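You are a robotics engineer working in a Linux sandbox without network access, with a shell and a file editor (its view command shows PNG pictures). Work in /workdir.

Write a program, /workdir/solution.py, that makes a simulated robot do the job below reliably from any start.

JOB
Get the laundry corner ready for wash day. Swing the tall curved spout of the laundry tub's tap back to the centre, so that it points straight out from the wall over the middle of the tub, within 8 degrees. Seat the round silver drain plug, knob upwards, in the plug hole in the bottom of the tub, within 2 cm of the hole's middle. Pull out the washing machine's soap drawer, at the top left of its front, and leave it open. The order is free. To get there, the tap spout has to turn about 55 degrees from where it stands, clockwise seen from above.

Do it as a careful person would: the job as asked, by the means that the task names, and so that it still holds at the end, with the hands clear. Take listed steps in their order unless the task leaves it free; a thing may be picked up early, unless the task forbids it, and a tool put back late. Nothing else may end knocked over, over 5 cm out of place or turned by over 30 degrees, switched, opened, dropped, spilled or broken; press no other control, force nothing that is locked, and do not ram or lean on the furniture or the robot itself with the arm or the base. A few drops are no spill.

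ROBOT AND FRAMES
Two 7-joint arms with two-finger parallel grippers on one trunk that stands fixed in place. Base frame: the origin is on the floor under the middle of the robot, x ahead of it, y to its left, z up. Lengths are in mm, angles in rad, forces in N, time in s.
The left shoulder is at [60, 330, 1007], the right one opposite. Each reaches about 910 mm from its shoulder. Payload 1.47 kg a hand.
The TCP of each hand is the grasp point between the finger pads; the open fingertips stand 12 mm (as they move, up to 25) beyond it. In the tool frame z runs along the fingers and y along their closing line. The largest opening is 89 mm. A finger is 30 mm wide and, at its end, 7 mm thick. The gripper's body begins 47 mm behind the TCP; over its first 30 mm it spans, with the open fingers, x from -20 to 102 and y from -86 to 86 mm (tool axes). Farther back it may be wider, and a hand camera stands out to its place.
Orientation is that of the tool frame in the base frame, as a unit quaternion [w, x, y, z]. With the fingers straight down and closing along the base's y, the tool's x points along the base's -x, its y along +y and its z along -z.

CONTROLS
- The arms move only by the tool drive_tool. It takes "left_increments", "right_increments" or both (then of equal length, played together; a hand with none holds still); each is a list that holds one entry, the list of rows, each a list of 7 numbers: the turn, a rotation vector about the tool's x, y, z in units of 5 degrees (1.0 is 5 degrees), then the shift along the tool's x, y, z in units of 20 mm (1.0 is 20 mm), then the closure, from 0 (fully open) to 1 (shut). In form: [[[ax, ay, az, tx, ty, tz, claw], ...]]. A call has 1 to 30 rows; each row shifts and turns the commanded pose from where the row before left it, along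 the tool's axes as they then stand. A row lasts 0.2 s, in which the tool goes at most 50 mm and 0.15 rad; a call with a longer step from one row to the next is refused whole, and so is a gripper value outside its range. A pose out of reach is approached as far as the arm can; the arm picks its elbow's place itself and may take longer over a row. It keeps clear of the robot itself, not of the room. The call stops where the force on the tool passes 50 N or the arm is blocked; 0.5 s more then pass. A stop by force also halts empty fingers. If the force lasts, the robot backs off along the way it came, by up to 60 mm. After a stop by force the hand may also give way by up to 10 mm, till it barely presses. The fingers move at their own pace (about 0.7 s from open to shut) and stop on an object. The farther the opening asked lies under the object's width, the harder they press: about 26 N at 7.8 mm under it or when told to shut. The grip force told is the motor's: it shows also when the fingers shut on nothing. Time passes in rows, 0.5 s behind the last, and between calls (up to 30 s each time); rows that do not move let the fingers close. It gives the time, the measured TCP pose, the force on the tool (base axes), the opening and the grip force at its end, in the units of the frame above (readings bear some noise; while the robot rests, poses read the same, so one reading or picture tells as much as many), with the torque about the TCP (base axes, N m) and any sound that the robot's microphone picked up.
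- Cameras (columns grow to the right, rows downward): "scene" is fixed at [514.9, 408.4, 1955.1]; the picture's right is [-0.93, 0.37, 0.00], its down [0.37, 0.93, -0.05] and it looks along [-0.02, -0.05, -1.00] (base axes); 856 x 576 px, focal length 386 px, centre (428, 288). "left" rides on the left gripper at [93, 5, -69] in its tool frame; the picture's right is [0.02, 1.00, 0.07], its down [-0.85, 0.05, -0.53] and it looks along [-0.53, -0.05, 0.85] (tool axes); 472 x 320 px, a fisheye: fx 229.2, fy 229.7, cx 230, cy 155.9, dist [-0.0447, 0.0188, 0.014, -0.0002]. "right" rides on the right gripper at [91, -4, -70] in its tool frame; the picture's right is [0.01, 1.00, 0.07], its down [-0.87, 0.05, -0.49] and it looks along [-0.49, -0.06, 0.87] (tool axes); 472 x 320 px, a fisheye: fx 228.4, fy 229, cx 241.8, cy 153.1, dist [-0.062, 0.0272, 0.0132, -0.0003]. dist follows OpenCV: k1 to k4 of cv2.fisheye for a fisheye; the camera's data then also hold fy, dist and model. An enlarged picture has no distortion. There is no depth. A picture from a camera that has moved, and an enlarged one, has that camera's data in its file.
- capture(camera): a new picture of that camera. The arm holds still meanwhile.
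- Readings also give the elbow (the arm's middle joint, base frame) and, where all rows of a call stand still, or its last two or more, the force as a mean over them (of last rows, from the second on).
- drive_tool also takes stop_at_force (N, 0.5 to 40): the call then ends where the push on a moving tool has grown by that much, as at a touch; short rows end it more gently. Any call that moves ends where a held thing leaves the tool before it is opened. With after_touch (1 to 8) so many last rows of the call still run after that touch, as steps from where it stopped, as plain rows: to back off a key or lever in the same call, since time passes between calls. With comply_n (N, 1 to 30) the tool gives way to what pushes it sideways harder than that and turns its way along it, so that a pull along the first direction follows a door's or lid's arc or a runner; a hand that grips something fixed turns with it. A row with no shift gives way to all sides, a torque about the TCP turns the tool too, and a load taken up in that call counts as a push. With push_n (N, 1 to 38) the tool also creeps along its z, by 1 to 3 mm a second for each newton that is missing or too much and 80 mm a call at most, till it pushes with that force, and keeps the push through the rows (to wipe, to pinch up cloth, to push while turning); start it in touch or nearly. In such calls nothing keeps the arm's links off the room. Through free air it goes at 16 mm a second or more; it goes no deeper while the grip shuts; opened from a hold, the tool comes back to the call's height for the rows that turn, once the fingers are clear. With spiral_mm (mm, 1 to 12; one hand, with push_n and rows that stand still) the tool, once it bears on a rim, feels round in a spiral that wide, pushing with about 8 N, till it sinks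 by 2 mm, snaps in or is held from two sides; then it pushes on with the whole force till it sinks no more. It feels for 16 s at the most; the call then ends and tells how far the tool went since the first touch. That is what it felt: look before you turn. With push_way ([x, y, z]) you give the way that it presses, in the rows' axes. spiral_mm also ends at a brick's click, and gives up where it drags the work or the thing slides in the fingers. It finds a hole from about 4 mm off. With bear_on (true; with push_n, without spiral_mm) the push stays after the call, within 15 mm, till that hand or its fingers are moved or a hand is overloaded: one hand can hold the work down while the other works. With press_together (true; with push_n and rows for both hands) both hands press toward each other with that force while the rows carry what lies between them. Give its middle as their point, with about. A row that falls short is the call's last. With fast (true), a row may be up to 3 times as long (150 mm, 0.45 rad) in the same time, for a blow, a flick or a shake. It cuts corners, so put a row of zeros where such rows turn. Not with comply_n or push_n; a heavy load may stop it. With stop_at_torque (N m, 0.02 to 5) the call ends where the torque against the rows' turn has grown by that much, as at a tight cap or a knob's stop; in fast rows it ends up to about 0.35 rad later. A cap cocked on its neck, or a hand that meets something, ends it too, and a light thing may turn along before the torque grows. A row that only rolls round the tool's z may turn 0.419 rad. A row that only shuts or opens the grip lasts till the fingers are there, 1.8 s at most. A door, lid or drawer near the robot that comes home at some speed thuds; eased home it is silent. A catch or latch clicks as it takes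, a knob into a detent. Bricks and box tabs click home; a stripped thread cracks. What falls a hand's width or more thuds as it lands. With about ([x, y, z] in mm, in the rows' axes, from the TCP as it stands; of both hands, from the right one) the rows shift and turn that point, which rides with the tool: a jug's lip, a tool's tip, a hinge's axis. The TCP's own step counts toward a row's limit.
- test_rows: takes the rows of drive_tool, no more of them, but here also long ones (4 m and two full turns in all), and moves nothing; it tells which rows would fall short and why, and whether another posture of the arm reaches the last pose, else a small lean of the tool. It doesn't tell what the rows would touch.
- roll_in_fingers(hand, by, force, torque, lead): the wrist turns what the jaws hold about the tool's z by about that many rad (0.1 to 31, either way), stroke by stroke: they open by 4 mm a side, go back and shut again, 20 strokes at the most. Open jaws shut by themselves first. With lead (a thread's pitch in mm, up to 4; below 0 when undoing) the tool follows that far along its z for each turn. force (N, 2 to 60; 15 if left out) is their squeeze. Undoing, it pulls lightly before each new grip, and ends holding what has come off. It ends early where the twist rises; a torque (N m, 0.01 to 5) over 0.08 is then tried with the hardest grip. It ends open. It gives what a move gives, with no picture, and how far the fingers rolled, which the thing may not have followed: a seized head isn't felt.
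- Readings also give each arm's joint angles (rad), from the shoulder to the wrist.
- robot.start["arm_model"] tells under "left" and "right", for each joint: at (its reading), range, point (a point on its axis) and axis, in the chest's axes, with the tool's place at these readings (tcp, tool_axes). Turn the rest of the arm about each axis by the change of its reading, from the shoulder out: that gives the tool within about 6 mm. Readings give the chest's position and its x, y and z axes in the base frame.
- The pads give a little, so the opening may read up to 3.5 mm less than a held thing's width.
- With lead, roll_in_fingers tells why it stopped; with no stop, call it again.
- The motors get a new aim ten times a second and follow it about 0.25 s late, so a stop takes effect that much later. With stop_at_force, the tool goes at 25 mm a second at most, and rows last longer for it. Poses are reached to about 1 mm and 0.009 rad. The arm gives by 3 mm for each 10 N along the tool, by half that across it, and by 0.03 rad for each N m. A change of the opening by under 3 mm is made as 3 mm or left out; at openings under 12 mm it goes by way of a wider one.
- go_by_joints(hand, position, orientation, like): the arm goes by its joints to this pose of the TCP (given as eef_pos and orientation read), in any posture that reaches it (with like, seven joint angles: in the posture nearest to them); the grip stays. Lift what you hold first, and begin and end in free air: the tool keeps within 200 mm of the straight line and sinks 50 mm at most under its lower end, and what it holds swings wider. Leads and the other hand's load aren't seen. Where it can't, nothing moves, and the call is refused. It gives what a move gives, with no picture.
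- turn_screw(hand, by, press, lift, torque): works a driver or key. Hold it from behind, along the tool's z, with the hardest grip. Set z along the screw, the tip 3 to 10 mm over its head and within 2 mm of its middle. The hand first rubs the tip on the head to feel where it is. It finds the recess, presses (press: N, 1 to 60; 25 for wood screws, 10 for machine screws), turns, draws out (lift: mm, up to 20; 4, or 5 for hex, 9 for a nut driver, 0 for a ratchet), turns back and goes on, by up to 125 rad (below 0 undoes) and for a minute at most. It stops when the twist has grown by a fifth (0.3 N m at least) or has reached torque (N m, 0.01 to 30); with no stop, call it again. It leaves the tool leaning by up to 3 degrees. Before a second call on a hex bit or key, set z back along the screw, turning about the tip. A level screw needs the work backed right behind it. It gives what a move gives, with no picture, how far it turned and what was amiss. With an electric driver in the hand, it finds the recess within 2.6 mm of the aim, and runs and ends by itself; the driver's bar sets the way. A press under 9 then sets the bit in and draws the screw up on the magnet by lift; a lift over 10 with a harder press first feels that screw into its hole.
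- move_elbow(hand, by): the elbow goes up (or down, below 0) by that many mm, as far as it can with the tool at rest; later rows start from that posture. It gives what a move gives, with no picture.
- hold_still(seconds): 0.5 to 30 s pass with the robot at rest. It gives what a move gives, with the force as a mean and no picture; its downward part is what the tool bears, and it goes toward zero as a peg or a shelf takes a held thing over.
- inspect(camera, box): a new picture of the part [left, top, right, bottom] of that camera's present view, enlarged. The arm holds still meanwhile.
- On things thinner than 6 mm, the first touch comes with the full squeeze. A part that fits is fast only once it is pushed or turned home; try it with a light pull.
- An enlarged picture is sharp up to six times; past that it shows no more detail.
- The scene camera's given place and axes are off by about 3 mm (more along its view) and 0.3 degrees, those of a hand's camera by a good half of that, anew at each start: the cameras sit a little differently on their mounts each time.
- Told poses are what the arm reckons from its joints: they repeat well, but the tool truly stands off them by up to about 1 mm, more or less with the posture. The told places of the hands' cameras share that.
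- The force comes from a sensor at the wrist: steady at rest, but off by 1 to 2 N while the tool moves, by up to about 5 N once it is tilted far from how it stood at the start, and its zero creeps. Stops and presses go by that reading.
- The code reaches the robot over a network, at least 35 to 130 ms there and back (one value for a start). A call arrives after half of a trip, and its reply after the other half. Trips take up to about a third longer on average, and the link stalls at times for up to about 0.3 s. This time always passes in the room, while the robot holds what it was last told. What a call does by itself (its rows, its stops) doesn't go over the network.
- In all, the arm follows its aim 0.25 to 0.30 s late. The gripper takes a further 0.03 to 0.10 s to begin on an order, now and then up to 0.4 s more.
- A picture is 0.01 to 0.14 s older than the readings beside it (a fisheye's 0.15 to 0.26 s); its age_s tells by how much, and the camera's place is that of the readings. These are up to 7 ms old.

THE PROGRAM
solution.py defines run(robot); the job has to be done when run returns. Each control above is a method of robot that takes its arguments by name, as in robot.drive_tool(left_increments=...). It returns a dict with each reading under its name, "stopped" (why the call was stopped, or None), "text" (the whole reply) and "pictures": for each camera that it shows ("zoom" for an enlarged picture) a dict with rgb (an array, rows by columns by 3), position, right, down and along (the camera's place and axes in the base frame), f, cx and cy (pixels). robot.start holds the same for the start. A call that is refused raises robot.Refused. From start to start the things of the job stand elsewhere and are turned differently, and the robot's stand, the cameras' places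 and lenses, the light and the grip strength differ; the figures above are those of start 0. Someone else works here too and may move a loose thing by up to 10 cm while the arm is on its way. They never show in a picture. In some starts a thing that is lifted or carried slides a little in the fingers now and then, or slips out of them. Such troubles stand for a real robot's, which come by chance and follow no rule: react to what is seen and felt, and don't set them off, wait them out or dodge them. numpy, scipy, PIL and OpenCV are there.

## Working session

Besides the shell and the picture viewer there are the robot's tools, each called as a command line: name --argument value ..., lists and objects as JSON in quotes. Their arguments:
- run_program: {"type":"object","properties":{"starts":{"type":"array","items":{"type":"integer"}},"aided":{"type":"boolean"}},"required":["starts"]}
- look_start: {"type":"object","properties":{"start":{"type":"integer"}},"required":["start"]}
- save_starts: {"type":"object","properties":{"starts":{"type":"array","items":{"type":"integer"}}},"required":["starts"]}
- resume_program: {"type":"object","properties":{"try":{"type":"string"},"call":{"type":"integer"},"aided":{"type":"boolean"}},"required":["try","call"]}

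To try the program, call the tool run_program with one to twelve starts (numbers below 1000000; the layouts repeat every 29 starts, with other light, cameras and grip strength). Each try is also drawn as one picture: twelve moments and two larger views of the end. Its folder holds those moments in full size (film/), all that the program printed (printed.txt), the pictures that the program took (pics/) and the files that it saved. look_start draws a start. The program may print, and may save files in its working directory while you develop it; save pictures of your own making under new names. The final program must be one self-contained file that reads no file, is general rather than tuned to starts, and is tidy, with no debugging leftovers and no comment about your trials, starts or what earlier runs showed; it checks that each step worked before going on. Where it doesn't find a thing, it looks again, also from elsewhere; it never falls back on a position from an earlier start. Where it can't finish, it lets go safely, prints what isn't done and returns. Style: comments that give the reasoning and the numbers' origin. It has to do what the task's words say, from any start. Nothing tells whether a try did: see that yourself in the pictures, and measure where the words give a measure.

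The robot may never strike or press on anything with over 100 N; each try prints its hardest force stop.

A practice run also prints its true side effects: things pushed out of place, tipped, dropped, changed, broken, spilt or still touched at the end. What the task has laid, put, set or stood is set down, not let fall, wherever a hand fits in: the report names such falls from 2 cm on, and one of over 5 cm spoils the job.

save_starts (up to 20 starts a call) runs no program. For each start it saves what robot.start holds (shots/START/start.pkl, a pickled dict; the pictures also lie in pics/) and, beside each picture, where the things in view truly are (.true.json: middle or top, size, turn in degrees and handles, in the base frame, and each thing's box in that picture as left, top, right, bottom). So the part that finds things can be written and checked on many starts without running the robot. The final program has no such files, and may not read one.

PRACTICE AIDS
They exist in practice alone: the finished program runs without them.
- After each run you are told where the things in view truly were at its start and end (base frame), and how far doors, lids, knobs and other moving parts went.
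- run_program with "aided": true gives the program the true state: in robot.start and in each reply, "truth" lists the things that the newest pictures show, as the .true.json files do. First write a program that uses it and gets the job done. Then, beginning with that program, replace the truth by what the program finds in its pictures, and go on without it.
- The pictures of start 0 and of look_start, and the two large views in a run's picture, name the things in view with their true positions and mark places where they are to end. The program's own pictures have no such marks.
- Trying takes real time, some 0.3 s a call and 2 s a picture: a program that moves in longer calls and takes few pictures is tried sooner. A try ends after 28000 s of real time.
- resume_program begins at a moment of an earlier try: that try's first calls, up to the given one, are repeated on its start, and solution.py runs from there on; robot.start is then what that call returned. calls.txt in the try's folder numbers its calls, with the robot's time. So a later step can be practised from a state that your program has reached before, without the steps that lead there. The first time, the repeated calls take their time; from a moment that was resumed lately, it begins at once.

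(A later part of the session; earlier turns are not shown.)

run_program --starts '[500,501,502,503,504,505,506,507,508,509,510,511]'

```text
start 500: the program ran to its end; ended at 136 s after 70 calls; force stops 0; side effects: none; picture: runs/034_start500/film.png
truly, at the start (base frame, mm): tap spout middle [644.0, 803.0, 1137.0], turned to 55.0 degrees (shut 0.0, open 60.0); plug middle [720.0, 215.0, 871.0], turned -67.0 degrees; laundry tub plug hole top [436.0, 690.0, 557.0], turned -46.0 degrees; washing machine soap drawer middle [646.0, 162.0, 777.0], slid to 26.3 (shut 0.0, open 200.0)
truly, at the end (base frame, mm): tap spout middle [577.0, 823.0, 1137.0], turned to 1.8 degrees (shut 0.0, open 60.0); plug middle [440.0, 683.0, 571.0], turned -14.0 degrees; laundry tub plug hole top [436.0, 690.0, 557.0], turned -46.0 degrees; washing machine soap drawer middle [527.0, 45.0, 777.0], slid to 193.0 (shut 0.0, open 200.0)
truly, parts that move: tap spout turns from 0 (shut) to 60 (open) degrees: 55 at the start, 1.8 to 55.9 on the way, 1.8 at the end; washing machine soap drawer slides from 0 (shut) to 200 (open) mm: 26.3 at the start, 25.8 to 199.7 on the way, 193 at the end; cold tap turns from 0 (shut) to 85 (open) degrees: 0 at the start, 0 to 0 on the way, 0 at the end; hot tap turns from 0 (shut) to 85 (open) degrees: 0 at the start, 0 to 0 on the way, 0 at the end; washing machine program dial turns from 0 (shut) to 315 (open) degrees: 0 at the start, 0 to 0 on the way, 0 at the end; washing machine door turns from 0 (shut) to 130 (open) degrees: 0 at the start, 0 to 0 on the way, 0 at the end; washing machine power button slides from 0 (shut) to 2 (open) mm: -0 at the start, -0 to -0 on the way, -0 at the end; washing machine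 start button slides from 0 (shut) to 2 (open) mm: -0 at the start, -0 to -0 on the way, -0 at the end
Done.

start 501: the program ran to its end; ended at 144 s after 77 calls; force stops 0; side effects: none; picture: runs/034_start501/film.png
truly, at the start (base frame, mm): tap spout middle [638.0, 796.0, 1129.0], turned to 55.0 degrees (shut 0.0, open 60.0); plug middle [809.0, 392.0, 863.0], turned 68.0 degrees; laundry tub plug hole top [440.0, 668.0, 549.0], turned -41.0 degrees; washing machine soap drawer middle [706.0, 177.0, 769.0], slid to 0.0 (shut 0.0, open 200.0); fuse box cover middle [-205.0, 411.0, 1406.0], turned to -0.0 degrees (shut 0.0, open 100.0)
truly, at the end (base frame, mm): tap spout middle [568.0, 813.0, 1129.0], turned to 0.2 degrees (shut 0.0, open 60.0); plug middle [439.0, 669.0, 563.0], turned 63.0 degrees; laundry tub plug hole top [440.0, 668.0, 549.0], turned -41.0 degrees; washing machine soap drawer middle [578.0, 32.0, 769.0], slid to 194.1 (shut 0.0, open 200.0)
truly, parts that move: tap spout turns from 0 (shut) to 60 (open) degrees: 55 at the start, 0.2 to 55 on the way, 0.2 at the end; washing machine soap drawer slides from 0 (shut) to 200 (open) mm: 0 at the start, 0 to 200 on the way, 194.1 at the end; fuse box cover turns from 0 (shut) to 100 (open) degrees: -0 at the start, -0 to -0 on the way, -0 at the end; cold tap turns from 0 (shut) to 85 (open) degrees: 0 at the start, 0 to 0 on the way, 0 at the end; hot tap turns from 0 (shut) to 85 (open) degrees: 0 at the start, 0 to 0 on the way, 0 at the end; washing machine program dial turns from 0 (shut) to 315 (open) degrees: 0 at the start, 0 to 0 on the way, 0 at the end; washing machine power button slides from 0 (shut) to 2 (open) mm: -0 at the start, -0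 to -0 on the way, -0 at the end; washing machine door turns from 0 (shut) to 130 (open) degrees: 0 at the start, 0 to 0 on the way, 0 at the end
Done.

start 502: the program ran to its end; ended at 140 s after 74 calls; force stops 0; side effects: none; picture: runs/034_start502/film.png
truly, at the start (base frame, mm): tap spout middle [630.0, 775.0, 1125.0], turned to 55.0 degrees (shut 0.0, open 60.0); plug middle [716.0, 221.0, 859.0], turned -77.0 degrees; laundry tub plug hole top [424.0, 660.0, 545.0], turned -45.0 degrees; washing machine soap drawer middle [658.0, 153.0, 765.0], slid to 0.0 (shut 0.0, open 200.0); fuse box cover middle [-237.0, 445.0, 1402.0], turned to -0.0 degrees (shut 0.0, open 100.0)
truly, at the end (base frame, mm): tap spout middle [560.0, 797.0, 1125.0], turned to -0.8 degrees (shut 0.0, open 60.0); plug middle [421.0, 660.0, 559.0], turned -58.0 degrees; laundry tub plug hole top [424.0, 660.0, 545.0], turned -45.0 degrees; washing machine soap drawer middle [521.0, 16.0, 765.0], slid to 194.1 (shut 0.0, open 200.0)
truly, parts that move: tap spout turns from 0 (shut) to 60 (open) degrees: 55 at the start, -0.8 to 55 on the way, -0.8 at the end; washing machine soap drawer slides from 0 (shut) to 200 (open) mm: 0 at the start, 0 to 200 on the way, 194.1 at the end; fuse box cover turns from 0 (shut) to 100 (open) degrees: -0 at the start, -0 to -0 on the way, -0 at the end; cold tap turns from 0 (shut) to 85 (open) degrees: 0 at the start, 0 to 0 on the way, 0 at the end; hot tap turns from 0 (shut) to 85 (open) degrees: 0 at the start, 0 to 0 on the way, 0 at the end; washing machine program dial turns from 0 (shut) to 315 (open) degrees: 0 at the start, 0 to 0 on the way, 0 at the end; washing machine door turns from 0 (shut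) to 130 (open) degrees: 0 at the start, 0 to 0 on the way, 0 at the end; washing machine power button slides from 0 (shut) to 2 (open) mm: -0 at the start, -0 to -0 on the way, -0 at the end
Done.

start 503: the program ran to its end; ended at 124 s after 66 calls; force stops 0; side effects: none; picture: runs/034_start503/film.png
truly, at the start (base frame, mm): tap spout middle [543.0, 868.0, 1125.0], turned to 55.0 degrees (shut 0.0, open 60.0); plug middle [773.0, 278.0, 858.0], turned 57.0 degrees; laundry tub plug hole top [352.0, 729.0, 545.0], turned -38.0 degrees; washing machine soap drawer middle [622.0, 224.0, 764.0], slid to 37.2 (shut 0.0, open 200.0)
truly, at the end (base frame, mm): tap spout middle [472.0, 882.0, 1125.0], turned to -0.5 degrees (shut 0.0, open 60.0); plug middle [352.0, 731.0, 559.0], turned 114.0 degrees; laundry tub plug hole top [352.0, 729.0, 545.0], turned -38.0 degrees; washing machine soap drawer middle [525.0, 101.0, 764.0], slid to 194.3 (shut 0.0, open 200.0)
truly, parts that move: tap spout turns from 0 (shut) to 60 (open) degrees: 55 at the start, -0.5 to 55 on the way, -0.5 at the end; washing machine soap drawer slides from 0 (shut) to 200 (open) mm: 37.2 at the start, 37.2 to 199.9 on the way, 194.3 at the end; cold tap turns from 0 (shut) to 85 (open) degrees: 0 at the start, 0 to 0 on the way, 0 at the end; hot tap turns from 0 (shut) to 85 (open) degrees: 0 at the start, 0 to 0 on the way, 0 at the end; washing machine program dial turns from 0 (shut) to 315 (open) degrees: 0 at the start, 0 to 0 on the way, 0 at the end; washer water valve turns from 0 (shut) to 90 (open) degrees: 0 at the start, 0 to 0 on the way, 0 at the end; washing machine power button slides from 0 (shut) to 2 (open) mm: -0 at the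 start, -0 to -0 on the way, -0 at the end; washing machine door turns from 0 (shut) to 130 (open) degrees: 0 at the start, 0 to 0 on the way, 0 at the end
Done.

start 504: the program ran to its end; ended at 124 s after 66 calls; force stops 0; side effects: none; picture: runs/034_start504/film.png
truly, at the start (base frame, mm): tap spout middle [615.0, 836.0, 1136.0], turned to 55.0 degrees (shut 0.0, open 60.0); plug middle [650.0, 284.0, 869.0], turned 156.0 degrees; laundry tub plug hole top [419.0, 704.0, 556.0], turned -40.0 degrees; washing machine soap drawer middle [695.0, 218.0, 775.0], slid to 0.0 (shut 0.0, open 200.0)
truly, at the end (base frame, mm): tap spout middle [544.0, 852.0, 1136.0], turned to -0.3 degrees (shut 0.0, open 60.0); plug middle [418.0, 705.0, 569.0], turned 171.0 degrees; laundry tub plug hole top [419.0, 704.0, 556.0], turned -40.0 degrees; washing machine soap drawer middle [569.0, 70.0, 775.0], slid to 194.4 (shut 0.0, open 200.0)
truly, parts that move: tap spout turns from 0 (shut) to 60 (open) degrees: 55 at the start, -0.3 to 55.8 on the way, -0.3 at the end; washing machine soap drawer slides from 0 (shut) to 200 (open) mm: 0 at the start, 0 to 200 on the way, 194.4 at the end; cold tap turns from 0 (shut) to 85 (open) degrees: 0 at the start, 0 to 0 on the way, 0 at the end; hot tap turns from 0 (shut) to 85 (open) degrees: 0 at the start, 0 to 0 on the way, 0 at the end; washing machine program dial turns from 0 (shut) to 315 (open) degrees: 0 at the start, 0 to 0 on the way, 0 at the end; washing machine door turns from 0 (shut) to 130 (open) degrees: 0 at the start, 0 to 0 on the way, 0 at the end
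Done.

start 505: the program ran to its end; ended at 208 s after 114 calls; force stops 0; side effects: none; picture: runs/034_start505/film.png
truly, at the start (base frame, mm): tap spout middle [994.0, 343.0, 1124.0], turned to 55.0 degrees (shut 0.0, open 60.0); plug middle [690.0, -474.0, 857.0], turned -91.0 degrees; laundry tub plug hole top [762.0, 383.0, 544.0], turned -84.0 degrees; washing machine soap drawer middle [598.0, -162.0, 764.0], slid to 27.2 (shut 0.0, open 200.0)
truly, at the end (base frame, mm): tap spout middle [955.0, 400.0, 1124.0], turned to 2.0 degrees (shut 0.0, open 60.0); plug middle [759.0, 381.0, 557.0], turned -95.0 degrees; laundry tub plug hole top [762.0, 383.0, 544.0], turned -84.0 degrees; washing machine soap drawer middle [432.0, -179.0, 764.0], slid to 194.5 (shut 0.0, open 200.0)
truly, parts that move: tap spout turns from 0 (shut) to 60 (open) degrees: 55 at the start, 2 to 55.3 on the way, 2 at the end; washing machine soap drawer slides from 0 (shut) to 200 (open) mm: 27.2 at the start, 27 to 200 on the way, 194.5 at the end; hot tap turns from 0 (shut) to 85 (open) degrees: 0 at the start, 0 to 0 on the way, 0 at the end; cold tap turns from 0 (shut) to 85 (open) degrees: 0 at the start, 0 to 0 on the way, 0 at the end; washing machine power button slides from 0 (shut) to 2 (open) mm: -0 at the start, -0 to -0 on the way, -0 at the end; washing machine program dial turns from 0 (shut) to 315 (open) degrees: 0 at the start, 0 to 0 on the way, 0 at the end; washing machine start button slides from 0 (shut) to 2 (open) mm: -0 at the start, -0 to -0 on the way, -0 at the end; washer water valve turns from 0 (shut) to 90 (open) degrees: 0 at the start, 0 to 0 on the way, 0 at the end
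Done.

start 506: the program ran to its end; ended at 146 s after 80 calls; force stops 0; side effects: none; picture: runs/034_start506/film.png
truly, at the start (base frame, mm): tap spout middle [621.0, 799.0, 1133.0], turned to 55.0 degrees (shut 0.0, open 60.0); plug middle [720.0, 191.0, 867.0], turned 17.0 degrees; laundry tub plug hole top [415.0, 683.0, 553.0], turned -45.0 degrees; washing machine soap drawer middle [635.0, 159.0, 773.0], slid to 25.9 (shut 0.0, open 200.0); service area breaker middle [-195.0, 542.0, 1432.0], turned to 28.0 degrees (shut -28.0, open 28.0); fuse box cover middle [-244.0, 464.0, 1410.0], turned to -0.0 degrees (shut 0.0, open 100.0)
truly, at the end (base frame, mm): tap spout middle [552.0, 820.0, 1133.0], turned to 0.2 degrees (shut 0.0, open 60.0); plug middle [417.0, 683.0, 567.0], turned -2.0 degrees; laundry tub plug hole top [415.0, 683.0, 553.0], turned -45.0 degrees; washing machine soap drawer middle [516.0, 39.0, 773.0], slid to 194.8 (shut 0.0, open 200.0); service area breaker middle [-195.0, 542.0, 1432.0], turned to 28.0 degrees (shut -28.0, open 28.0)
truly, parts that move: tap spout turns from 0 (shut) to 60 (open) degrees: 55 at the start, 0.1 to 55.3 on the way, 0.2 at the end; washing machine soap drawer slides from 0 (shut) to 200 (open) mm: 25.9 at the start, 25.9 to 200 on the way, 194.8 at the end; service area breaker turns from -28 (shut) to 28 (open) degrees: 28 at the start, 28 to 28 on the way, 28 at the end; fuse box cover turns from 0 (shut) to 100 (open) degrees: -0 at the start, -0 to -0 on the way, -0 at the end; cold tap turns from 0 (shut) to 85 (open) degrees: 0 at the start, 0 to 0 on the way, 0 at the end; hot tap turns from 0 (shut) to 85 (open) degrees: 0 at the start, 0 to 0 on the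 way, 0 at the end; washing machine program dial turns from 0 (shut) to 315 (open) degrees: 0 at the start, 0 to 0 on the way, 0 at the end; washing machine power button slides from 0 (shut) to 2 (open) mm: -0 at the start, -0 to -0 on the way, -0 at the end
Done.

start 507: the program ran to its end; ended at 153 s after 83 calls; force stops 0; side effects: none; picture: runs/034_start507/film.png
truly, at the start (base frame, mm): tap spout middle [585.0, 837.0, 1139.0], turned to 55.0 degrees (shut 0.0, open 60.0); plug middle [798.0, 216.0, 872.0], turned -127.0 degrees; laundry tub plug hole top [387.0, 708.0, 559.0], turned -41.0 degrees; washing machine soap drawer middle [655.0, 218.0, 778.0], slid to 0.0 (shut 0.0, open 200.0)
truly, at the end (base frame, mm): tap spout middle [517.0, 853.0, 1139.0], turned to 1.3 degrees (shut 0.0, open 60.0); plug middle [392.0, 710.0, 572.0], turned -97.0 degrees; laundry tub plug hole top [387.0, 708.0, 559.0], turned -41.0 degrees; washing machine soap drawer middle [527.0, 72.0, 778.0], slid to 194.3 (shut 0.0, open 200.0)
truly, parts that move: tap spout turns from 0 (shut) to 60 (open) degrees: 55 at the start, 1.3 to 56.1 on the way, 1.3 at the end; washing machine soap drawer slides from 0 (shut) to 200 (open) mm: 0 at the start, 0 to 200 on the way, 194.3 at the end; cold tap turns from 0 (shut) to 85 (open) degrees: 0 at the start, 0 to 0 on the way, 0 at the end; hot tap turns from 0 (shut) to 85 (open) degrees: 0 at the start, 0 to 0 on the way, 0 at the end; washing machine program dial turns from 0 (shut) to 315 (open) degrees: 0 at the start, 0 to 0 on the way, 0 at the end; washing machine power button slides from 0 (shut) to 2 (open) mm: -0 at the start, -0 to -0 on the way, -0 at the end; washing machine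 door turns from 0 (shut) to 130 (open) degrees: 0 at the start, 0 to 0 on the way, 0 at the end
Setback: the plug slipped out of the fingers.
Done.

start 508: the program ran to its end; ended at 139 s after 70 calls; force stops 0; side effects: none; picture: runs/034_start508/film.png
truly, at the start (base frame, mm): tap spout middle [723.0, 748.0, 1123.0], turned to 55.0 degrees (shut 0.0, open 60.0); plug middle [752.0, 65.0, 856.0], turned -155.0 degrees; laundry tub plug hole top [506.0, 654.0, 543.0], turned -51.0 degrees; washing machine soap drawer middle [687.0, 126.0, 763.0], slid to 0.0 (shut 0.0, open 200.0); fuse box cover middle [-173.0, 510.0, 1400.0], turned to -0.0 degrees (shut 0.0, open 100.0)
truly, at the end (base frame, mm): tap spout middle [659.0, 774.0, 1123.0], turned to 2.0 degrees (shut 0.0, open 60.0); plug middle [512.0, 651.0, 556.0], turned -140.0 degrees; laundry tub plug hole top [506.0, 654.0, 543.0], turned -51.0 degrees; washing machine soap drawer middle [535.0, 3.0, 763.0], slid to 195.2 (shut 0.0, open 200.0); fuse box cover middle [-173.0, 510.0, 1400.0], turned to -0.0 degrees (shut 0.0, open 100.0)
truly, parts that move: tap spout turns from 0 (shut) to 60 (open) degrees: 55 at the start, 2 to 55.9 on the way, 2 at the end; washing machine soap drawer slides from 0 (shut) to 200 (open) mm: 0 at the start, 0 to 200 on the way, 195.2 at the end; fuse box cover turns from 0 (shut) to 100 (open) degrees: -0 at the start, -0 to -0 on the way, -0 at the end; hot tap turns from 0 (shut) to 85 (open) degrees: 0 at the start, 0 to 0 on the way, 0 at the end; cold tap turns from 0 (shut) to 85 (open) degrees: 0 at the start, 0 to 0 on the way, 0 at the end; washing machine program dial turns from 0 (shut) to 315 (open) degrees: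 0 at the start, 0 to 0 on the way, 0 at the end; washing machine power button slides from 0 (shut) to 2 (open) mm: -0 at the start, -0 to -0 on the way, -0 at the end; washing machine door turns from 0 (shut) to 130 (open) degrees: 0 at the start, 0 to 0 on the way, 0 at the end
Done.

start 509: the program ran to its end; ended at 203 s after 124 calls; force stops 0; side effects: none; picture: runs/034_start509/film.png
truly, at the start (base frame, mm): tap spout middle [977.0, 135.0, 1134.0], turned to 55.0 degrees (shut 0.0, open 60.0); plug middle [657.0, -311.0, 868.0], turned 97.0 degrees; laundry tub plug hole top [752.0, 206.0, 554.0], turned -92.0 degrees; washing machine soap drawer middle [544.0, -312.0, 774.0], slid to 0.0 (shut 0.0, open 200.0)
truly, at the end (base frame, mm): tap spout middle [946.0, 200.0, 1134.0], turned to 0.2 degrees (shut 0.0, open 60.0); plug middle [753.0, 206.0, 568.0], turned 99.0 degrees; laundry tub plug hole top [752.0, 206.0, 554.0], turned -92.0 degrees; washing machine soap drawer middle [349.0, -306.0, 774.0], slid to 194.3 (shut 0.0, open 200.0)
truly, parts that move: tap spout turns from 0 (shut) to 60 (open) degrees: 55 at the start, 0.2 to 55 on the way, 0.2 at the end; washing machine soap drawer slides from 0 (shut) to 200 (open) mm: 0 at the start, 0 to 200 on the way, 194.3 at the end; washing machine program dial turns from 0 (shut) to 315 (open) degrees: 0 at the start, 0 to 0 on the way, 0 at the end; hot tap turns from 0 (shut) to 85 (open) degrees: 0 at the start, 0 to 0 on the way, 0 at the end; cold tap turns from 0 (shut) to 85 (open) degrees: 0 at the start, 0 to 0 on the way, 0 at the end; washing machine door turns from 0 (shut) to 130 (open) degrees: 0 at the start, 0 to 0 on the way, 0 at the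 end; washing machine power button slides from 0 (shut) to 2 (open) mm: -0 at the start, -0 to -0 on the way, -0 at the end
Done.

start 510: the program ran to its end; ended at 163 s after 85 calls; force stops 0; side effects: none; picture: runs/034_start510/film.png
truly, at the start (base frame, mm): tap spout middle [675.0, 791.0, 1134.0], turned to 55.0 degrees (shut 0.0, open 60.0); plug middle [847.0, 65.0, 868.0], turned 31.0 degrees; laundry tub plug hole top [457.0, 701.0, 554.0], turned -52.0 degrees; washing machine soap drawer middle [598.0, 145.0, 774.0], slid to 39.8 (shut 0.0, open 200.0); fuse box cover middle [-224.0, 566.0, 1411.0], turned to -0.0 degrees (shut 0.0, open 100.0)
truly, at the end (base frame, mm): tap spout middle [610.0, 820.0, 1134.0], turned to 0.8 degrees (shut 0.0, open 60.0); plug middle [458.0, 702.0, 568.0], turned 68.0 degrees; laundry tub plug hole top [457.0, 701.0, 554.0], turned -52.0 degrees; washing machine soap drawer middle [477.0, 50.0, 774.0], slid to 194.3 (shut 0.0, open 200.0); fuse box cover middle [-224.0, 566.0, 1411.0], turned to -0.0 degrees (shut 0.0, open 100.0)
truly, parts that move: tap spout turns from 0 (shut) to 60 (open) degrees: 55 at the start, 0.8 to 55 on the way, 0.8 at the end; washing machine soap drawer slides from 0 (shut) to 200 (open) mm: 39.8 at the start, 39.8 to 200 on the way, 194.3 at the end; fuse box cover turns from 0 (shut) to 100 (open) degrees: -0 at the start, -0 to -0 on the way, -0 at the end; cold tap turns from 0 (shut) to 85 (open) degrees: 0 at the start, 0 to 0 on the way, 0 at the end; hot tap turns from 0 (shut) to 85 (open) degrees: 0 at the start, 0 to 0 on the way, 0 at the end; washing machine program dial turns from 0 (shut) to 315 (open) degrees: 0 at the start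, 0 to 0 on the way, 0 at the end; washing machine power button slides from 0 (shut) to 2 (open) mm: -0 at the start, -0 to -0 on the way, -0 at the end; washing machine start button slides from 0 (shut) to 2 (open) mm: -0 at the start, -0 to -0 on the way, -0 at the end
Done.

start 511: the program ran to its end; ended at 126 s after 67 calls; force stops 0; side effects: none; picture: runs/034_start511/film.png
truly, at the start (base frame, mm): tap spout middle [599.0, 854.0, 1139.0], turned to 55.0 degrees (shut 0.0, open 60.0); plug middle [807.0, 150.0, 872.0], turned 4.0 degrees; laundry tub plug hole top [400.0, 728.0, 559.0], turned -42.0 degrees; washing machine soap drawer middle [637.0, 207.0, 779.0], slid to 36.1 (shut 0.0, open 200.0)
truly, at the end (base frame, mm): tap spout middle [530.0, 872.0, 1139.0], turned to 0.4 degrees (shut 0.0, open 60.0); plug middle [402.0, 730.0, 573.0], turned -14.0 degrees; laundry tub plug hole top [400.0, 728.0, 559.0], turned -42.0 degrees; washing machine soap drawer middle [532.0, 91.0, 779.0], slid to 192.8 (shut 0.0, open 200.0)
truly, parts that move: tap spout turns from 0 (shut) to 60 (open) degrees: 55 at the start, 0.4 to 55.4 on the way, 0.4 at the end; washing machine soap drawer slides from 0 (shut) to 200 (open) mm: 36.1 at the start, 36.1 to 199.9 on the way, 192.8 at the end; cold tap turns from 0 (shut) to 85 (open) degrees: 0 at the start, 0 to 0 on the way, 0 at the end; hot tap turns from 0 (shut) to 85 (open) degrees: 0 at the start, 0 to 0 on the way, 0 at the end; washing machine program dial turns from 0 (shut) to 315 (open) degrees: 0 at the start, 0 to 0 on the way, 0 at the end; washing machine power button slides from 0 (shut) to 2 (open) mm: -0 at the start, -0 to -0 on the way, -0 at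 the end; washing machine door turns from 0 (shut) to 130 (open) degrees: 0 at the start, 0 to 0 on the way, 0 at the end
Done.
```

View /workdir/runs/034_start507/film.png

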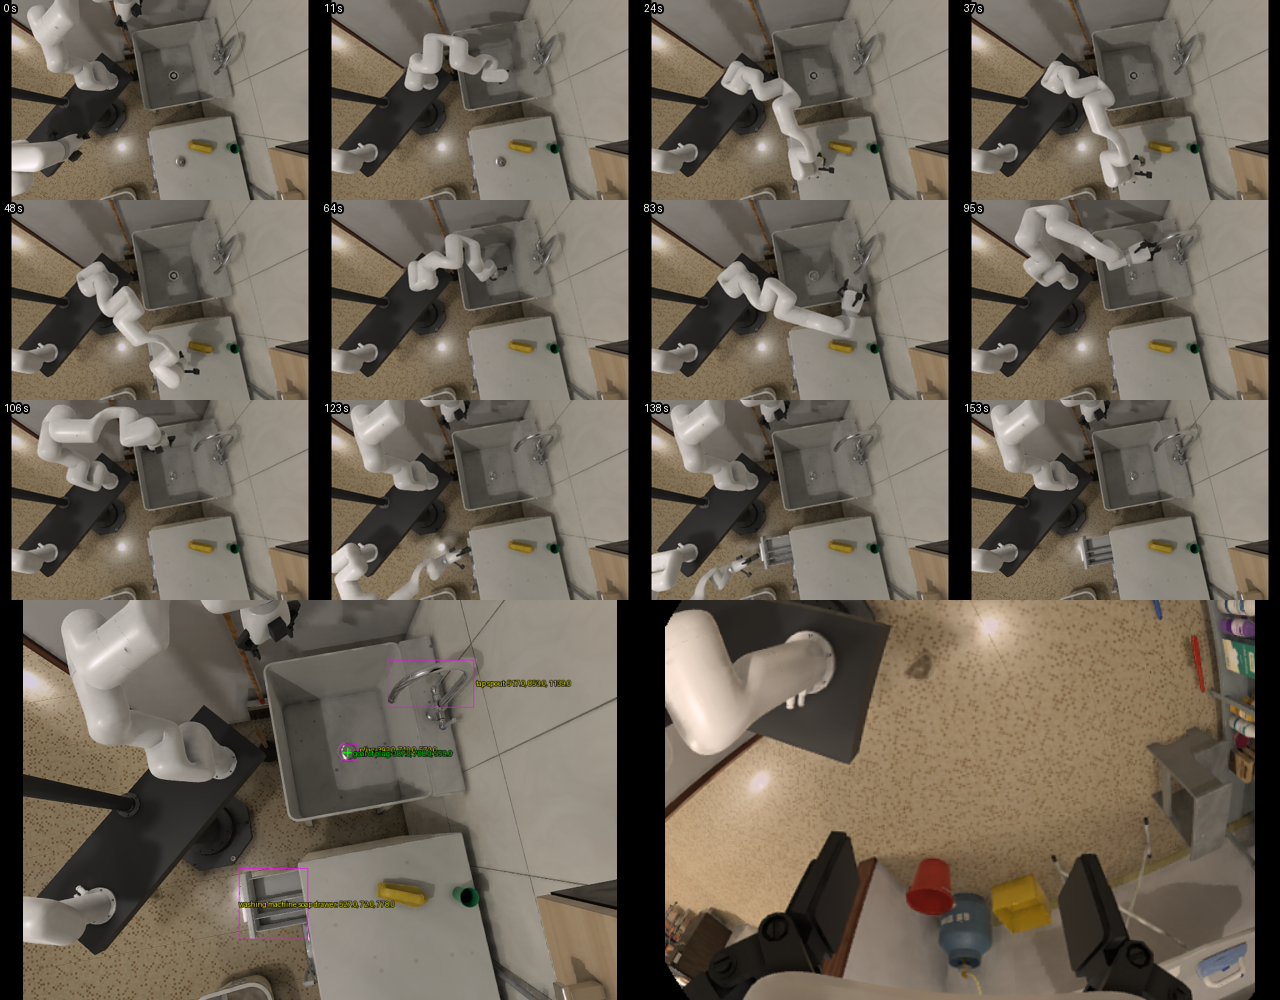

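run_program --starts '[512,513,514,515,516,517,518,519,520,521,522,523]'

```text
start 512: the program ran to its end; ended at 165 s after 97 calls; force stops 0; side effects: none; picture: runs/035_start512/film.png
truly, at the start (base frame, mm): tap spout middle [693.0, 731.0, 1137.0], turned to 55.0 degrees (shut 0.0, open 60.0); plug middle [582.0, 141.0, 870.0], turned -157.0 degrees; laundry tub plug hole top [477.0, 635.0, 556.0], turned -50.0 degrees; washing machine soap drawer middle [663.0, 109.0, 776.0], slid to 0.0 (shut 0.0, open 200.0)
truly, at the end (base frame, mm): tap spout middle [627.0, 758.0, 1137.0], turned to 0.7 degrees (shut 0.0, open 60.0); plug middle [478.0, 636.0, 570.0], turned -140.0 degrees; laundry tub plug hole top [477.0, 635.0, 556.0], turned -50.0 degrees; washing machine soap drawer middle [513.0, -15.0, 776.0], slid to 194.3 (shut 0.0, open 200.0)
truly, parts that move: tap spout turns from 0 (shut) to 60 (open) degrees: 55 at the start, 0.7 to 55 on the way, 0.7 at the end; washing machine soap drawer slides from 0 (shut) to 200 (open) mm: 0 at the start, 0 to 200 on the way, 194.3 at the end; hot tap turns from 0 (shut) to 85 (open) degrees: 0 at the start, 0 to 0 on the way, 0 at the end; cold tap turns from 0 (shut) to 85 (open) degrees: 0 at the start, 0 to 0 on the way, 0 at the end; washing machine program dial turns from 0 (shut) to 315 (open) degrees: 0 at the start, 0 to 0 on the way, 0 at the end; washing machine power button slides from 0 (shut) to 2 (open) mm: -0 at the start, -0 to -0 on the way, -0 at the end; washing machine door turns from 0 (shut) to 130 (open) degrees: 0 at the start, 0 to 0 on the way, 0 at the end
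Done.

start 513: the program ran to its end; ended at 122 s after 63 calls; force stops 0; side effects: none; picture: runs/035_start513/film.png
truly, at the start (base frame, mm): tap spout middle [573.0, 850.0, 1125.0], turned to 55.0 degrees (shut 0.0, open 60.0); plug middle [602.0, 226.0, 858.0], turned -138.0 degrees; laundry tub plug hole top [378.0, 717.0, 545.0], turned -40.0 degrees; washing machine soap drawer middle [640.0, 213.0, 764.0], slid to 25.8 (shut 0.0, open 200.0)
truly, at the end (base frame, mm): tap spout middle [503.0, 865.0, 1125.0], turned to 0.4 degrees (shut 0.0, open 60.0); plug middle [378.0, 715.0, 558.0], turned -157.0 degrees; laundry tub plug hole top [378.0, 717.0, 545.0], turned -40.0 degrees; washing machine soap drawer middle [532.0, 84.0, 764.0], slid to 193.9 (shut 0.0, open 200.0)
truly, parts that move: tap spout turns from 0 (shut) to 60 (open) degrees: 55 at the start, 0.4 to 55 on the way, 0.4 at the end; washing machine soap drawer slides from 0 (shut) to 200 (open) mm: 25.8 at the start, 25.8 to 200 on the way, 193.9 at the end; cold tap turns from 0 (shut) to 85 (open) degrees: 0 at the start, 0 to 0 on the way, 0 at the end; hot tap turns from 0 (shut) to 85 (open) degrees: 0 at the start, 0 to 0 on the way, 0 at the end; washing machine program dial turns from 0 (shut) to 315 (open) degrees: 0 at the start, 0 to 0 on the way, 0 at the end; washing machine power button slides from 0 (shut) to 2 (open) mm: -0 at the start, -0 to -0 on the way, -0 at the end; washing machine door turns from 0 (shut) to 130 (open) degrees: 0 at the start, 0 to 0 on the way, 0 at the end
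Done.

start 514: the program ran to its end; ended at 134 s after 75 calls; force stops 0; side effects: none; picture: runs/035_start514/film.png
truly, at the start (base frame, mm): tap spout middle [722.0, 739.0, 1121.0], turned to 55.0 degrees (shut 0.0, open 60.0); plug middle [759.0, 183.0, 854.0], turned 158.0 degrees; laundry tub plug hole top [509.0, 636.0, 541.0], turned -48.0 degrees; washing machine soap drawer middle [685.0, 90.0, 761.0], slid to 39.8 (shut 0.0, open 200.0); service area breaker middle [-108.0, 535.0, 1420.0], turned to 28.0 degrees (shut -28.0, open 28.0); fuse box cover middle [-162.0, 460.0, 1398.0], turned to -0.0 degrees (shut 0.0, open 100.0)
truly, at the end (base frame, mm): tap spout middle [655.0, 764.0, 1121.0], turned to 1.0 degrees (shut 0.0, open 60.0); plug middle [509.0, 635.0, 554.0], turned 159.0 degrees; laundry tub plug hole top [509.0, 636.0, 541.0], turned -48.0 degrees; washing machine soap drawer middle [570.0, -12.0, 761.0], slid to 193.8 (shut 0.0, open 200.0); service area breaker middle [-108.0, 535.0, 1420.0], turned to 28.0 degrees (shut -28.0, open 28.0); fuse box cover middle [-162.0, 460.0, 1398.0], turned to -0.0 degrees (shut 0.0, open 100.0)
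truly, parts that move: tap spout turns from 0 (shut) to 60 (open) degrees: 55 at the start, 1 to 55.1 on the way, 1 at the end; washing machine soap drawer slides from 0 (shut) to 200 (open) mm: 39.8 at the start, 39.6 to 200 on the way, 193.8 at the end; service area breaker turns from -28 (shut) to 28 (open) degrees: 28 at the start, 28 to 28 on the way, 28 at the end; fuse box cover turns from 0 (shut) to 100 (open) degrees: -0 at the start, -0 to -0 on the way, -0 at the end; hot tap turns from 0 (shut) to 85 (open) degrees: 0 at the start, 0 to 0 on the way, 0 at the end; cold tap turns from 0 (shut) to 85 (open) degrees: 0 at the start, 0 to 0 on the way, 0 at the end; washing machine program dial turns from 0 (shut) to 315 (open) degrees: 0 at the start, 0 to 0 on the way, 0 at the end; washing machine power button slides from 0 (shut) to 2 (open) mm: -0 at the start, -0 to -0 on the way, -0 at the end
Done.

start 515: the program ran to its end; ended at 127 s after 64 calls; force stops 0; side effects: none; picture: runs/035_start515/film.png
truly, at the start (base frame, mm): tap spout middle [638.0, 740.0, 1140.0], turned to 55.0 degrees (shut 0.0, open 60.0); plug middle [638.0, 108.0, 873.0], turned 155.0 degrees; laundry tub plug hole top [424.0, 640.0, 560.0], turned -49.0 degrees; washing machine soap drawer middle [621.0, 117.0, 779.0], slid to 0.0 (shut 0.0, open 200.0)
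truly, at the end (base frame, mm): tap spout middle [571.0, 767.0, 1140.0], turned to -0.0 degrees (shut 0.0, open 60.0); plug middle [421.0, 641.0, 573.0], turned 143.0 degrees; laundry tub plug hole top [424.0, 640.0, 560.0], turned -49.0 degrees; washing machine soap drawer middle [474.0, -9.0, 779.0], slid to 193.8 (shut 0.0, open 200.0)
truly, parts that move: tap spout turns from 0 (shut) to 60 (open) degrees: 55 at the start, 0 to 55 on the way, -0 at the end; washing machine soap drawer slides from 0 (shut) to 200 (open) mm: 0 at the start, 0 to 200 on the way, 193.8 at the end; cold tap turns from 0 (shut) to 85 (open) degrees: 0 at the start, 0 to 0 on the way, 0 at the end; hot tap turns from 0 (shut) to 85 (open) degrees: 0 at the start, 0 to 0 on the way, 0 at the end; washing machine program dial turns from 0 (shut) to 315 (open) degrees: 0 at the start, 0 to 0 on the way, 0 at the end; washing machine power button slides from 0 (shut) to 2 (open) mm: -0 at the start, -0 to -0 on the way, -0 at the end; washing machine door turns from 0 (shut) to 130 (open) degrees: 0 at the start, 0 to 0 on the way, 0 at the end
Done.

start 516: the program ran to its end; ended at 144 s after 75 calls; force stops 0; side effects: none; picture: runs/035_start516/film.png
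truly, at the start (base frame, mm): tap spout middle [645.0, 768.0, 1121.0], turned to 55.0 degrees (shut 0.0, open 60.0); plug middle [632.0, 159.0, 855.0], turned 115.0 degrees; laundry tub plug hole top [429.0, 674.0, 541.0], turned -51.0 degrees; washing machine soap drawer middle [611.0, 146.0, 761.0], slid to 0.0 (shut 0.0, open 200.0)
truly, at the end (base frame, mm): tap spout middle [580.0, 796.0, 1121.0], turned to 0.3 degrees (shut 0.0, open 60.0); plug middle [430.0, 673.0, 555.0], turned 135.0 degrees; laundry tub plug hole top [429.0, 674.0, 541.0], turned -51.0 degrees; washing machine soap drawer middle [460.0, 24.0, 761.0], slid to 194.4 (shut 0.0, open 200.0)
truly, parts that move: tap spout turns from 0 (shut) to 60 (open) degrees: 55 at the start, 0.3 to 55 on the way, 0.3 at the end; washing machine soap drawer slides from 0 (shut) to 200 (open) mm: 0 at the start, 0 to 200 on the way, 194.4 at the end; hot tap turns from 0 (shut) to 85 (open) degrees: 0 at the start, 0 to 0 on the way, 0 at the end; cold tap turns from 0 (shut) to 85 (open) degrees: 0 at the start, 0 to 0 on the way, 0 at the end; washing machine program dial turns from 0 (shut) to 315 (open) degrees: 0 at the start, 0 to 0 on the way, 0 at the end; washing machine door turns from 0 (shut) to 130 (open) degrees: 0 at the start, 0 to 0 on the way, 0 at the end; washing machine power button slides from 0 (shut) to 2 (open) mm: -0 at the start, -0 to -0 on the way, -0 at the end
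Done.

start 517: the program ran to its end; ended at 127 s after 69 calls; force stops 0; side effects: none; picture: runs/035_start517/film.png
truly, at the start (base frame, mm): tap spout middle [615.0, 810.0, 1129.0], turned to 55.0 degrees (shut 0.0, open 60.0); plug middle [797.0, 432.0, 862.0], turned 28.0 degrees; laundry tub plug hole top [411.0, 692.0, 549.0], turned -44.0 degrees; washing machine soap drawer middle [629.0, 164.0, 768.0], slid to 34.2 (shut 0.0, open 200.0); service area breaker middle [-198.0, 545.0, 1427.0], turned to 28.0 degrees (shut -28.0, open 28.0); fuse box cover middle [-246.0, 467.0, 1406.0], turned to -0.0 degrees (shut 0.0, open 100.0)
truly, at the end (base frame, mm): tap spout middle [546.0, 831.0, 1129.0], turned to 0.4 degrees (shut 0.0, open 60.0); plug middle [415.0, 694.0, 562.0], turned 25.0 degrees; laundry tub plug hole top [411.0, 692.0, 549.0], turned -44.0 degrees; washing machine soap drawer middle [518.0, 49.0, 768.0], slid to 194.3 (shut 0.0, open 200.0); service area breaker middle [-198.0, 545.0, 1427.0], turned to 28.0 degrees (shut -28.0, open 28.0)
truly, parts that move: tap spout turns from 0 (shut) to 60 (open) degrees: 55 at the start, 0.4 to 55.7 on the way, 0.4 at the end; washing machine soap drawer slides from 0 (shut) to 200 (open) mm: 34.2 at the start, 34 to 200 on the way, 194.3 at the end; service area breaker turns from -28 (shut) to 28 (open) degrees: 28 at the start, 28 to 28 on the way, 28 at the end; fuse box cover turns from 0 (shut) to 100 (open) degrees: -0 at the start, -0 to -0 on the way, -0 at the end; cold tap turns from 0 (shut) to 85 (open) degrees: 0 at the start, 0 to 0 on the way, 0 at the end; hot tap turns from 0 (shut) to 85 (open) degrees: 0 at the start, 0 to 0 on the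 way, 0 at the end; washing machine program dial turns from 0 (shut) to 315 (open) degrees: 0 at the start, 0 to 0 on the way, 0 at the end; washing machine door turns from 0 (shut) to 130 (open) degrees: 0 at the start, 0 to 0 on the way, 0 at the end
Done.

start 518: the program ran to its end; ended at 126 s after 66 calls; force stops 0; side effects: none; picture: runs/035_start518/film.png
truly, at the start (base frame, mm): tap spout middle [581.0, 829.0, 1128.0], turned to 55.0 degrees (shut 0.0, open 60.0); plug middle [704.0, 65.0, 861.0], turned -55.0 degrees; laundry tub plug hole top [375.0, 713.0, 548.0], turned -45.0 degrees; washing machine soap drawer middle [611.0, 207.0, 767.0], slid to 0.0 (shut 0.0, open 200.0)
truly, at the end (base frame, mm): tap spout middle [512.0, 851.0, 1128.0], turned to -0.7 degrees (shut 0.0, open 60.0); plug middle [376.0, 718.0, 561.0], turned -62.0 degrees; laundry tub plug hole top [375.0, 713.0, 548.0], turned -45.0 degrees; washing machine soap drawer middle [474.0, 70.0, 767.0], slid to 193.9 (shut 0.0, open 200.0)
truly, parts that move: tap spout turns from 0 (shut) to 60 (open) degrees: 55 at the start, -0.7 to 55 on the way, -0.7 at the end; washing machine soap drawer slides from 0 (shut) to 200 (open) mm: 0 at the start, 0 to 200 on the way, 193.9 at the end; cold tap turns from 0 (shut) to 85 (open) degrees: 0 at the start, 0 to 0 on the way, 0 at the end; hot tap turns from 0 (shut) to 85 (open) degrees: 0 at the start, 0 to 0 on the way, 0 at the end; washing machine program dial turns from 0 (shut) to 315 (open) degrees: 0 at the start, 0 to 0 on the way, 0 at the end; washing machine power button slides from 0 (shut) to 2 (open) mm: -0 at the start, -0 to -0 on the way, -0 at the end; washing machine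 start button slides from 0 (shut) to 2 (open) mm: -0 at the start, -0 to -0 on the way, -0 at the end; washing machine door turns from 0 (shut) to 130 (open) degrees: 0 at the start, 0 to 0 on the way, 0 at the end
Done.

start 519: the program ran to its end; ended at 129 s after 67 calls; force stops 0; side effects: none; picture: runs/035_start519/film.png
truly, at the start (base frame, mm): tap spout middle [611.0, 849.0, 1139.0], turned to 55.0 degrees (shut 0.0, open 60.0); plug middle [839.0, 79.0, 872.0], turned -7.0 degrees; laundry tub plug hole top [420.0, 710.0, 559.0], turned -38.0 degrees; washing machine soap drawer middle [713.0, 234.0, 778.0], slid to 0.0 (shut 0.0, open 200.0)
truly, at the end (base frame, mm): tap spout middle [541.0, 862.0, 1139.0], turned to 0.2 degrees (shut 0.0, open 60.0); plug middle [425.0, 710.0, 572.0], turned 98.0 degrees; laundry tub plug hole top [420.0, 710.0, 559.0], turned -38.0 degrees; washing machine soap drawer middle [592.0, 82.0, 778.0], slid to 194.0 (shut 0.0, open 200.0)
truly, parts that move: tap spout turns from 0 (shut) to 60 (open) degrees: 55 at the start, 0.2 to 56 on the way, 0.2 at the end; washing machine soap drawer slides from 0 (shut) to 200 (open) mm: 0 at the start, 0 to 200 on the way, 194 at the end; cold tap turns from 0 (shut) to 85 (open) degrees: 0 at the start, 0 to 0 on the way, 0 at the end; hot tap turns from 0 (shut) to 85 (open) degrees: 0 at the start, 0 to 0 on the way, 0 at the end; washing machine program dial turns from 0 (shut) to 315 (open) degrees: 0 at the start, 0 to 0 on the way, 0 at the end; washing machine door turns from 0 (shut) to 130 (open) degrees: 0 at the start, 0 to 0 on the way, 0 at the end; washing machine power button slides from 0 (shut) to 2 (open) mm: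 -0 at the start, -0 to -0 on the way, -0 at the end
Done.

start 520: the program ran to its end; ended at 135 s after 71 calls; force stops 0; side effects: none; picture: runs/035_start520/film.png
truly, at the start (base frame, mm): tap spout middle [692.0, 716.0, 1140.0], turned to 55.0 degrees (shut 0.0, open 60.0); plug middle [787.0, 54.0, 873.0], turned 143.0 degrees; laundry tub plug hole top [478.0, 618.0, 560.0], turned -50.0 degrees; washing machine soap drawer middle [645.0, 72.0, 779.0], slid to 33.0 (shut 0.0, open 200.0)
truly, at the end (base frame, mm): tap spout middle [626.0, 743.0, 1140.0], turned to 0.4 degrees (shut 0.0, open 60.0); plug middle [480.0, 619.0, 573.0], turned -122.0 degrees; laundry tub plug hole top [478.0, 618.0, 560.0], turned -50.0 degrees; washing machine soap drawer middle [522.0, -31.0, 779.0], slid to 193.0 (shut 0.0, open 200.0)
truly, parts that move: tap spout turns from 0 (shut) to 60 (open) degrees: 55 at the start, 0.4 to 55.1 on the way, 0.4 at the end; washing machine soap drawer slides from 0 (shut) to 200 (open) mm: 33 at the start, 32.3 to 199.7 on the way, 193 at the end; hot tap turns from 0 (shut) to 85 (open) degrees: 0 at the start, 0 to 0 on the way, 0 at the end; cold tap turns from 0 (shut) to 85 (open) degrees: 0 at the start, 0 to 0 on the way, 0 at the end; washing machine program dial turns from 0 (shut) to 315 (open) degrees: 0 at the start, 0 to 0 on the way, 0 at the end; washing machine power button slides from 0 (shut) to 2 (open) mm: -0 at the start, -0 to -0 on the way, -0 at the end; washing machine start button slides from 0 (shut) to 2 (open) mm: -0 at the start, -0 to -0 on the way, -0 at the end; washing machine door turns from 0 (shut) to 130 (open) degrees: 0 at the start, 0 to 0 on the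 way, 0 at the end
Done.

start 521: the program ran to its end; ended at 150 s after 81 calls; force stops 0; side effects: none; picture: runs/035_start521/film.png
truly, at the start (base frame, mm): tap spout middle [602.0, 792.0, 1128.0], turned to 55.0 degrees (shut 0.0, open 60.0); plug middle [725.0, 7.0, 861.0], turned 135.0 degrees; laundry tub plug hole top [393.0, 682.0, 548.0], turned -47.0 degrees; washing machine soap drawer middle [613.0, 169.0, 767.0], slid to 0.0 (shut 0.0, open 200.0)
truly, at the end (base frame, mm): tap spout middle [534.0, 816.0, 1128.0], turned to -0.4 degrees (shut 0.0, open 60.0); plug middle [392.0, 684.0, 561.0], turned 114.0 degrees; laundry tub plug hole top [393.0, 682.0, 548.0], turned -47.0 degrees; washing machine soap drawer middle [472.0, 36.0, 767.0], slid to 194.5 (shut 0.0, open 200.0)
truly, parts that move: tap spout turns from 0 (shut) to 60 (open) degrees: 55 at the start, -0.4 to 55 on the way, -0.4 at the end; washing machine soap drawer slides from 0 (shut) to 200 (open) mm: 0 at the start, 0 to 200 on the way, 194.5 at the end; cold tap turns from 0 (shut) to 85 (open) degrees: 0 at the start, 0 to 0 on the way, 0 at the end; hot tap turns from 0 (shut) to 85 (open) degrees: 0 at the start, 0 to 0 on the way, 0 at the end; washing machine program dial turns from 0 (shut) to 315 (open) degrees: 0 at the start, 0 to 0 on the way, 0 at the end; washing machine power button slides from 0 (shut) to 2 (open) mm: -0 at the start, -0 to -0 on the way, -0 at the end; washing machine start button slides from 0 (shut) to 2 (open) mm: -0 at the start, -0 to -0 on the way, -0 at the end; washing machine door turns from 0 (shut) to 130 (open) degrees: 0 at the start, 0 to 0 on the way, 0 at the end
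Done.

start 522: the program ran to its end; ended at 127 s after 67 calls; force stops 0; side effects: none; picture: runs/035_start522/film.png
truly, at the start (base frame, mm): tap spout middle [665.0, 800.0, 1123.0], turned to 55.0 degrees (shut 0.0, open 60.0); plug middle [760.0, 350.0, 856.0], turned -149.0 degrees; laundry tub plug hole top [457.0, 690.0, 543.0], turned -46.0 degrees; washing machine soap drawer middle [660.0, 159.0, 762.0], slid to 26.5 (shut 0.0, open 200.0); fuse box cover middle [-209.0, 491.0, 1399.0], turned to -0.0 degrees (shut 0.0, open 100.0)
truly, at the end (base frame, mm): tap spout middle [597.0, 824.0, 1123.0], turned to -0.3 degrees (shut 0.0, open 60.0); plug middle [454.0, 691.0, 556.0], turned -157.0 degrees; laundry tub plug hole top [457.0, 690.0, 543.0], turned -46.0 degrees; washing machine soap drawer middle [538.0, 43.0, 762.0], slid to 194.5 (shut 0.0, open 200.0); fuse box cover middle [-209.0, 491.0, 1399.0], turned to -0.0 degrees (shut 0.0, open 100.0)
truly, parts that move: tap spout turns from 0 (shut) to 60 (open) degrees: 55 at the start, -0.3 to 55 on the way, -0.3 at the end; washing machine soap drawer slides from 0 (shut) to 200 (open) mm: 26.5 at the start, 25.5 to 200 on the way, 194.5 at the end; fuse box cover turns from 0 (shut) to 100 (open) degrees: -0 at the start, -0 to -0 on the way, -0 at the end; cold tap turns from 0 (shut) to 85 (open) degrees: 0 at the start, 0 to 0 on the way, 0 at the end; hot tap turns from 0 (shut) to 85 (open) degrees: 0 at the start, 0 to 0 on the way, 0 at the end; washing machine program dial turns from 0 (shut) to 315 (open) degrees: 0 at the start, 0 to 0 on the way, 0 at the end; washing machine power button slides from 0 (shut) to 2 (open) mm: -0 at the start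, -0 to -0 on the way, -0 at the end; washing machine door turns from 0 (shut) to 130 (open) degrees: 0 at the start, 0 to 0 on the way, 0 at the end
Done.

start 523: the program ran to its end; ended at 165 s after 87 calls; force stops 0; side effects: none; picture: runs/035_start523/film.png
truly, at the start (base frame, mm): tap spout middle [762.0, 696.0, 1124.0], turned to 55.0 degrees (shut 0.0, open 60.0); plug middle [828.0, -80.0, 858.0], turned 37.0 degrees; laundry tub plug hole top [546.0, 600.0, 544.0], turned -50.0 degrees; washing machine soap drawer middle [732.0, 73.0, 764.0], slid to 0.0 (shut 0.0, open 200.0); service area breaker middle [-75.0, 521.0, 1423.0], turned to 28.0 degrees (shut -28.0, open 28.0); fuse box cover middle [-132.0, 448.0, 1401.0], turned to -0.0 degrees (shut 0.0, open 100.0)
truly, at the end (base frame, mm): tap spout middle [695.0, 724.0, 1124.0], turned to -0.3 degrees (shut 0.0, open 60.0); plug middle [546.0, 599.0, 558.0], turned 63.0 degrees; laundry tub plug hole top [546.0, 600.0, 544.0], turned -50.0 degrees; washing machine soap drawer middle [583.0, -50.0, 764.0], slid to 193.8 (shut 0.0, open 200.0); service area breaker middle [-75.0, 521.0, 1423.0], turned to 28.0 degrees (shut -28.0, open 28.0); fuse box cover middle [-132.0, 448.0, 1401.0], turned to -0.0 degrees (shut 0.0, open 100.0)
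truly, parts that move: tap spout turns from 0 (shut) to 60 (open) degrees: 55 at the start, -0.3 to 55 on the way, -0.3 at the end; washing machine soap drawer slides from 0 (shut) to 200 (open) mm: 0 at the start, 0 to 199.9 on the way, 193.8 at the end; service area breaker turns from -28 (shut) to 28 (open) degrees: 28 at the start, 28 to 28 on the way, 28 at the end; fuse box cover turns from 0 (shut) to 100 (open) degrees: -0 at the start, -0 to -0 on the way, -0 at the end; hot tap turns from 0 (shut) to 85 (open) degrees: 0 at the start, 0 to 0 on the way, 0 at the end; cold tap turns from 0 (shut) to 85 (open) degrees: 0 at the start, 0 to 0 on the way, 0 at the end; washing machine program dial turns from 0 (shut) to 315 (open) degrees: 0 at the start, 0 to 0 on the way, 0 at the end; washing machine power button slides from 0 (shut) to 2 (open) mm: -0 at the start, -0 to -0 on the way, -0 at the end
Done.
```

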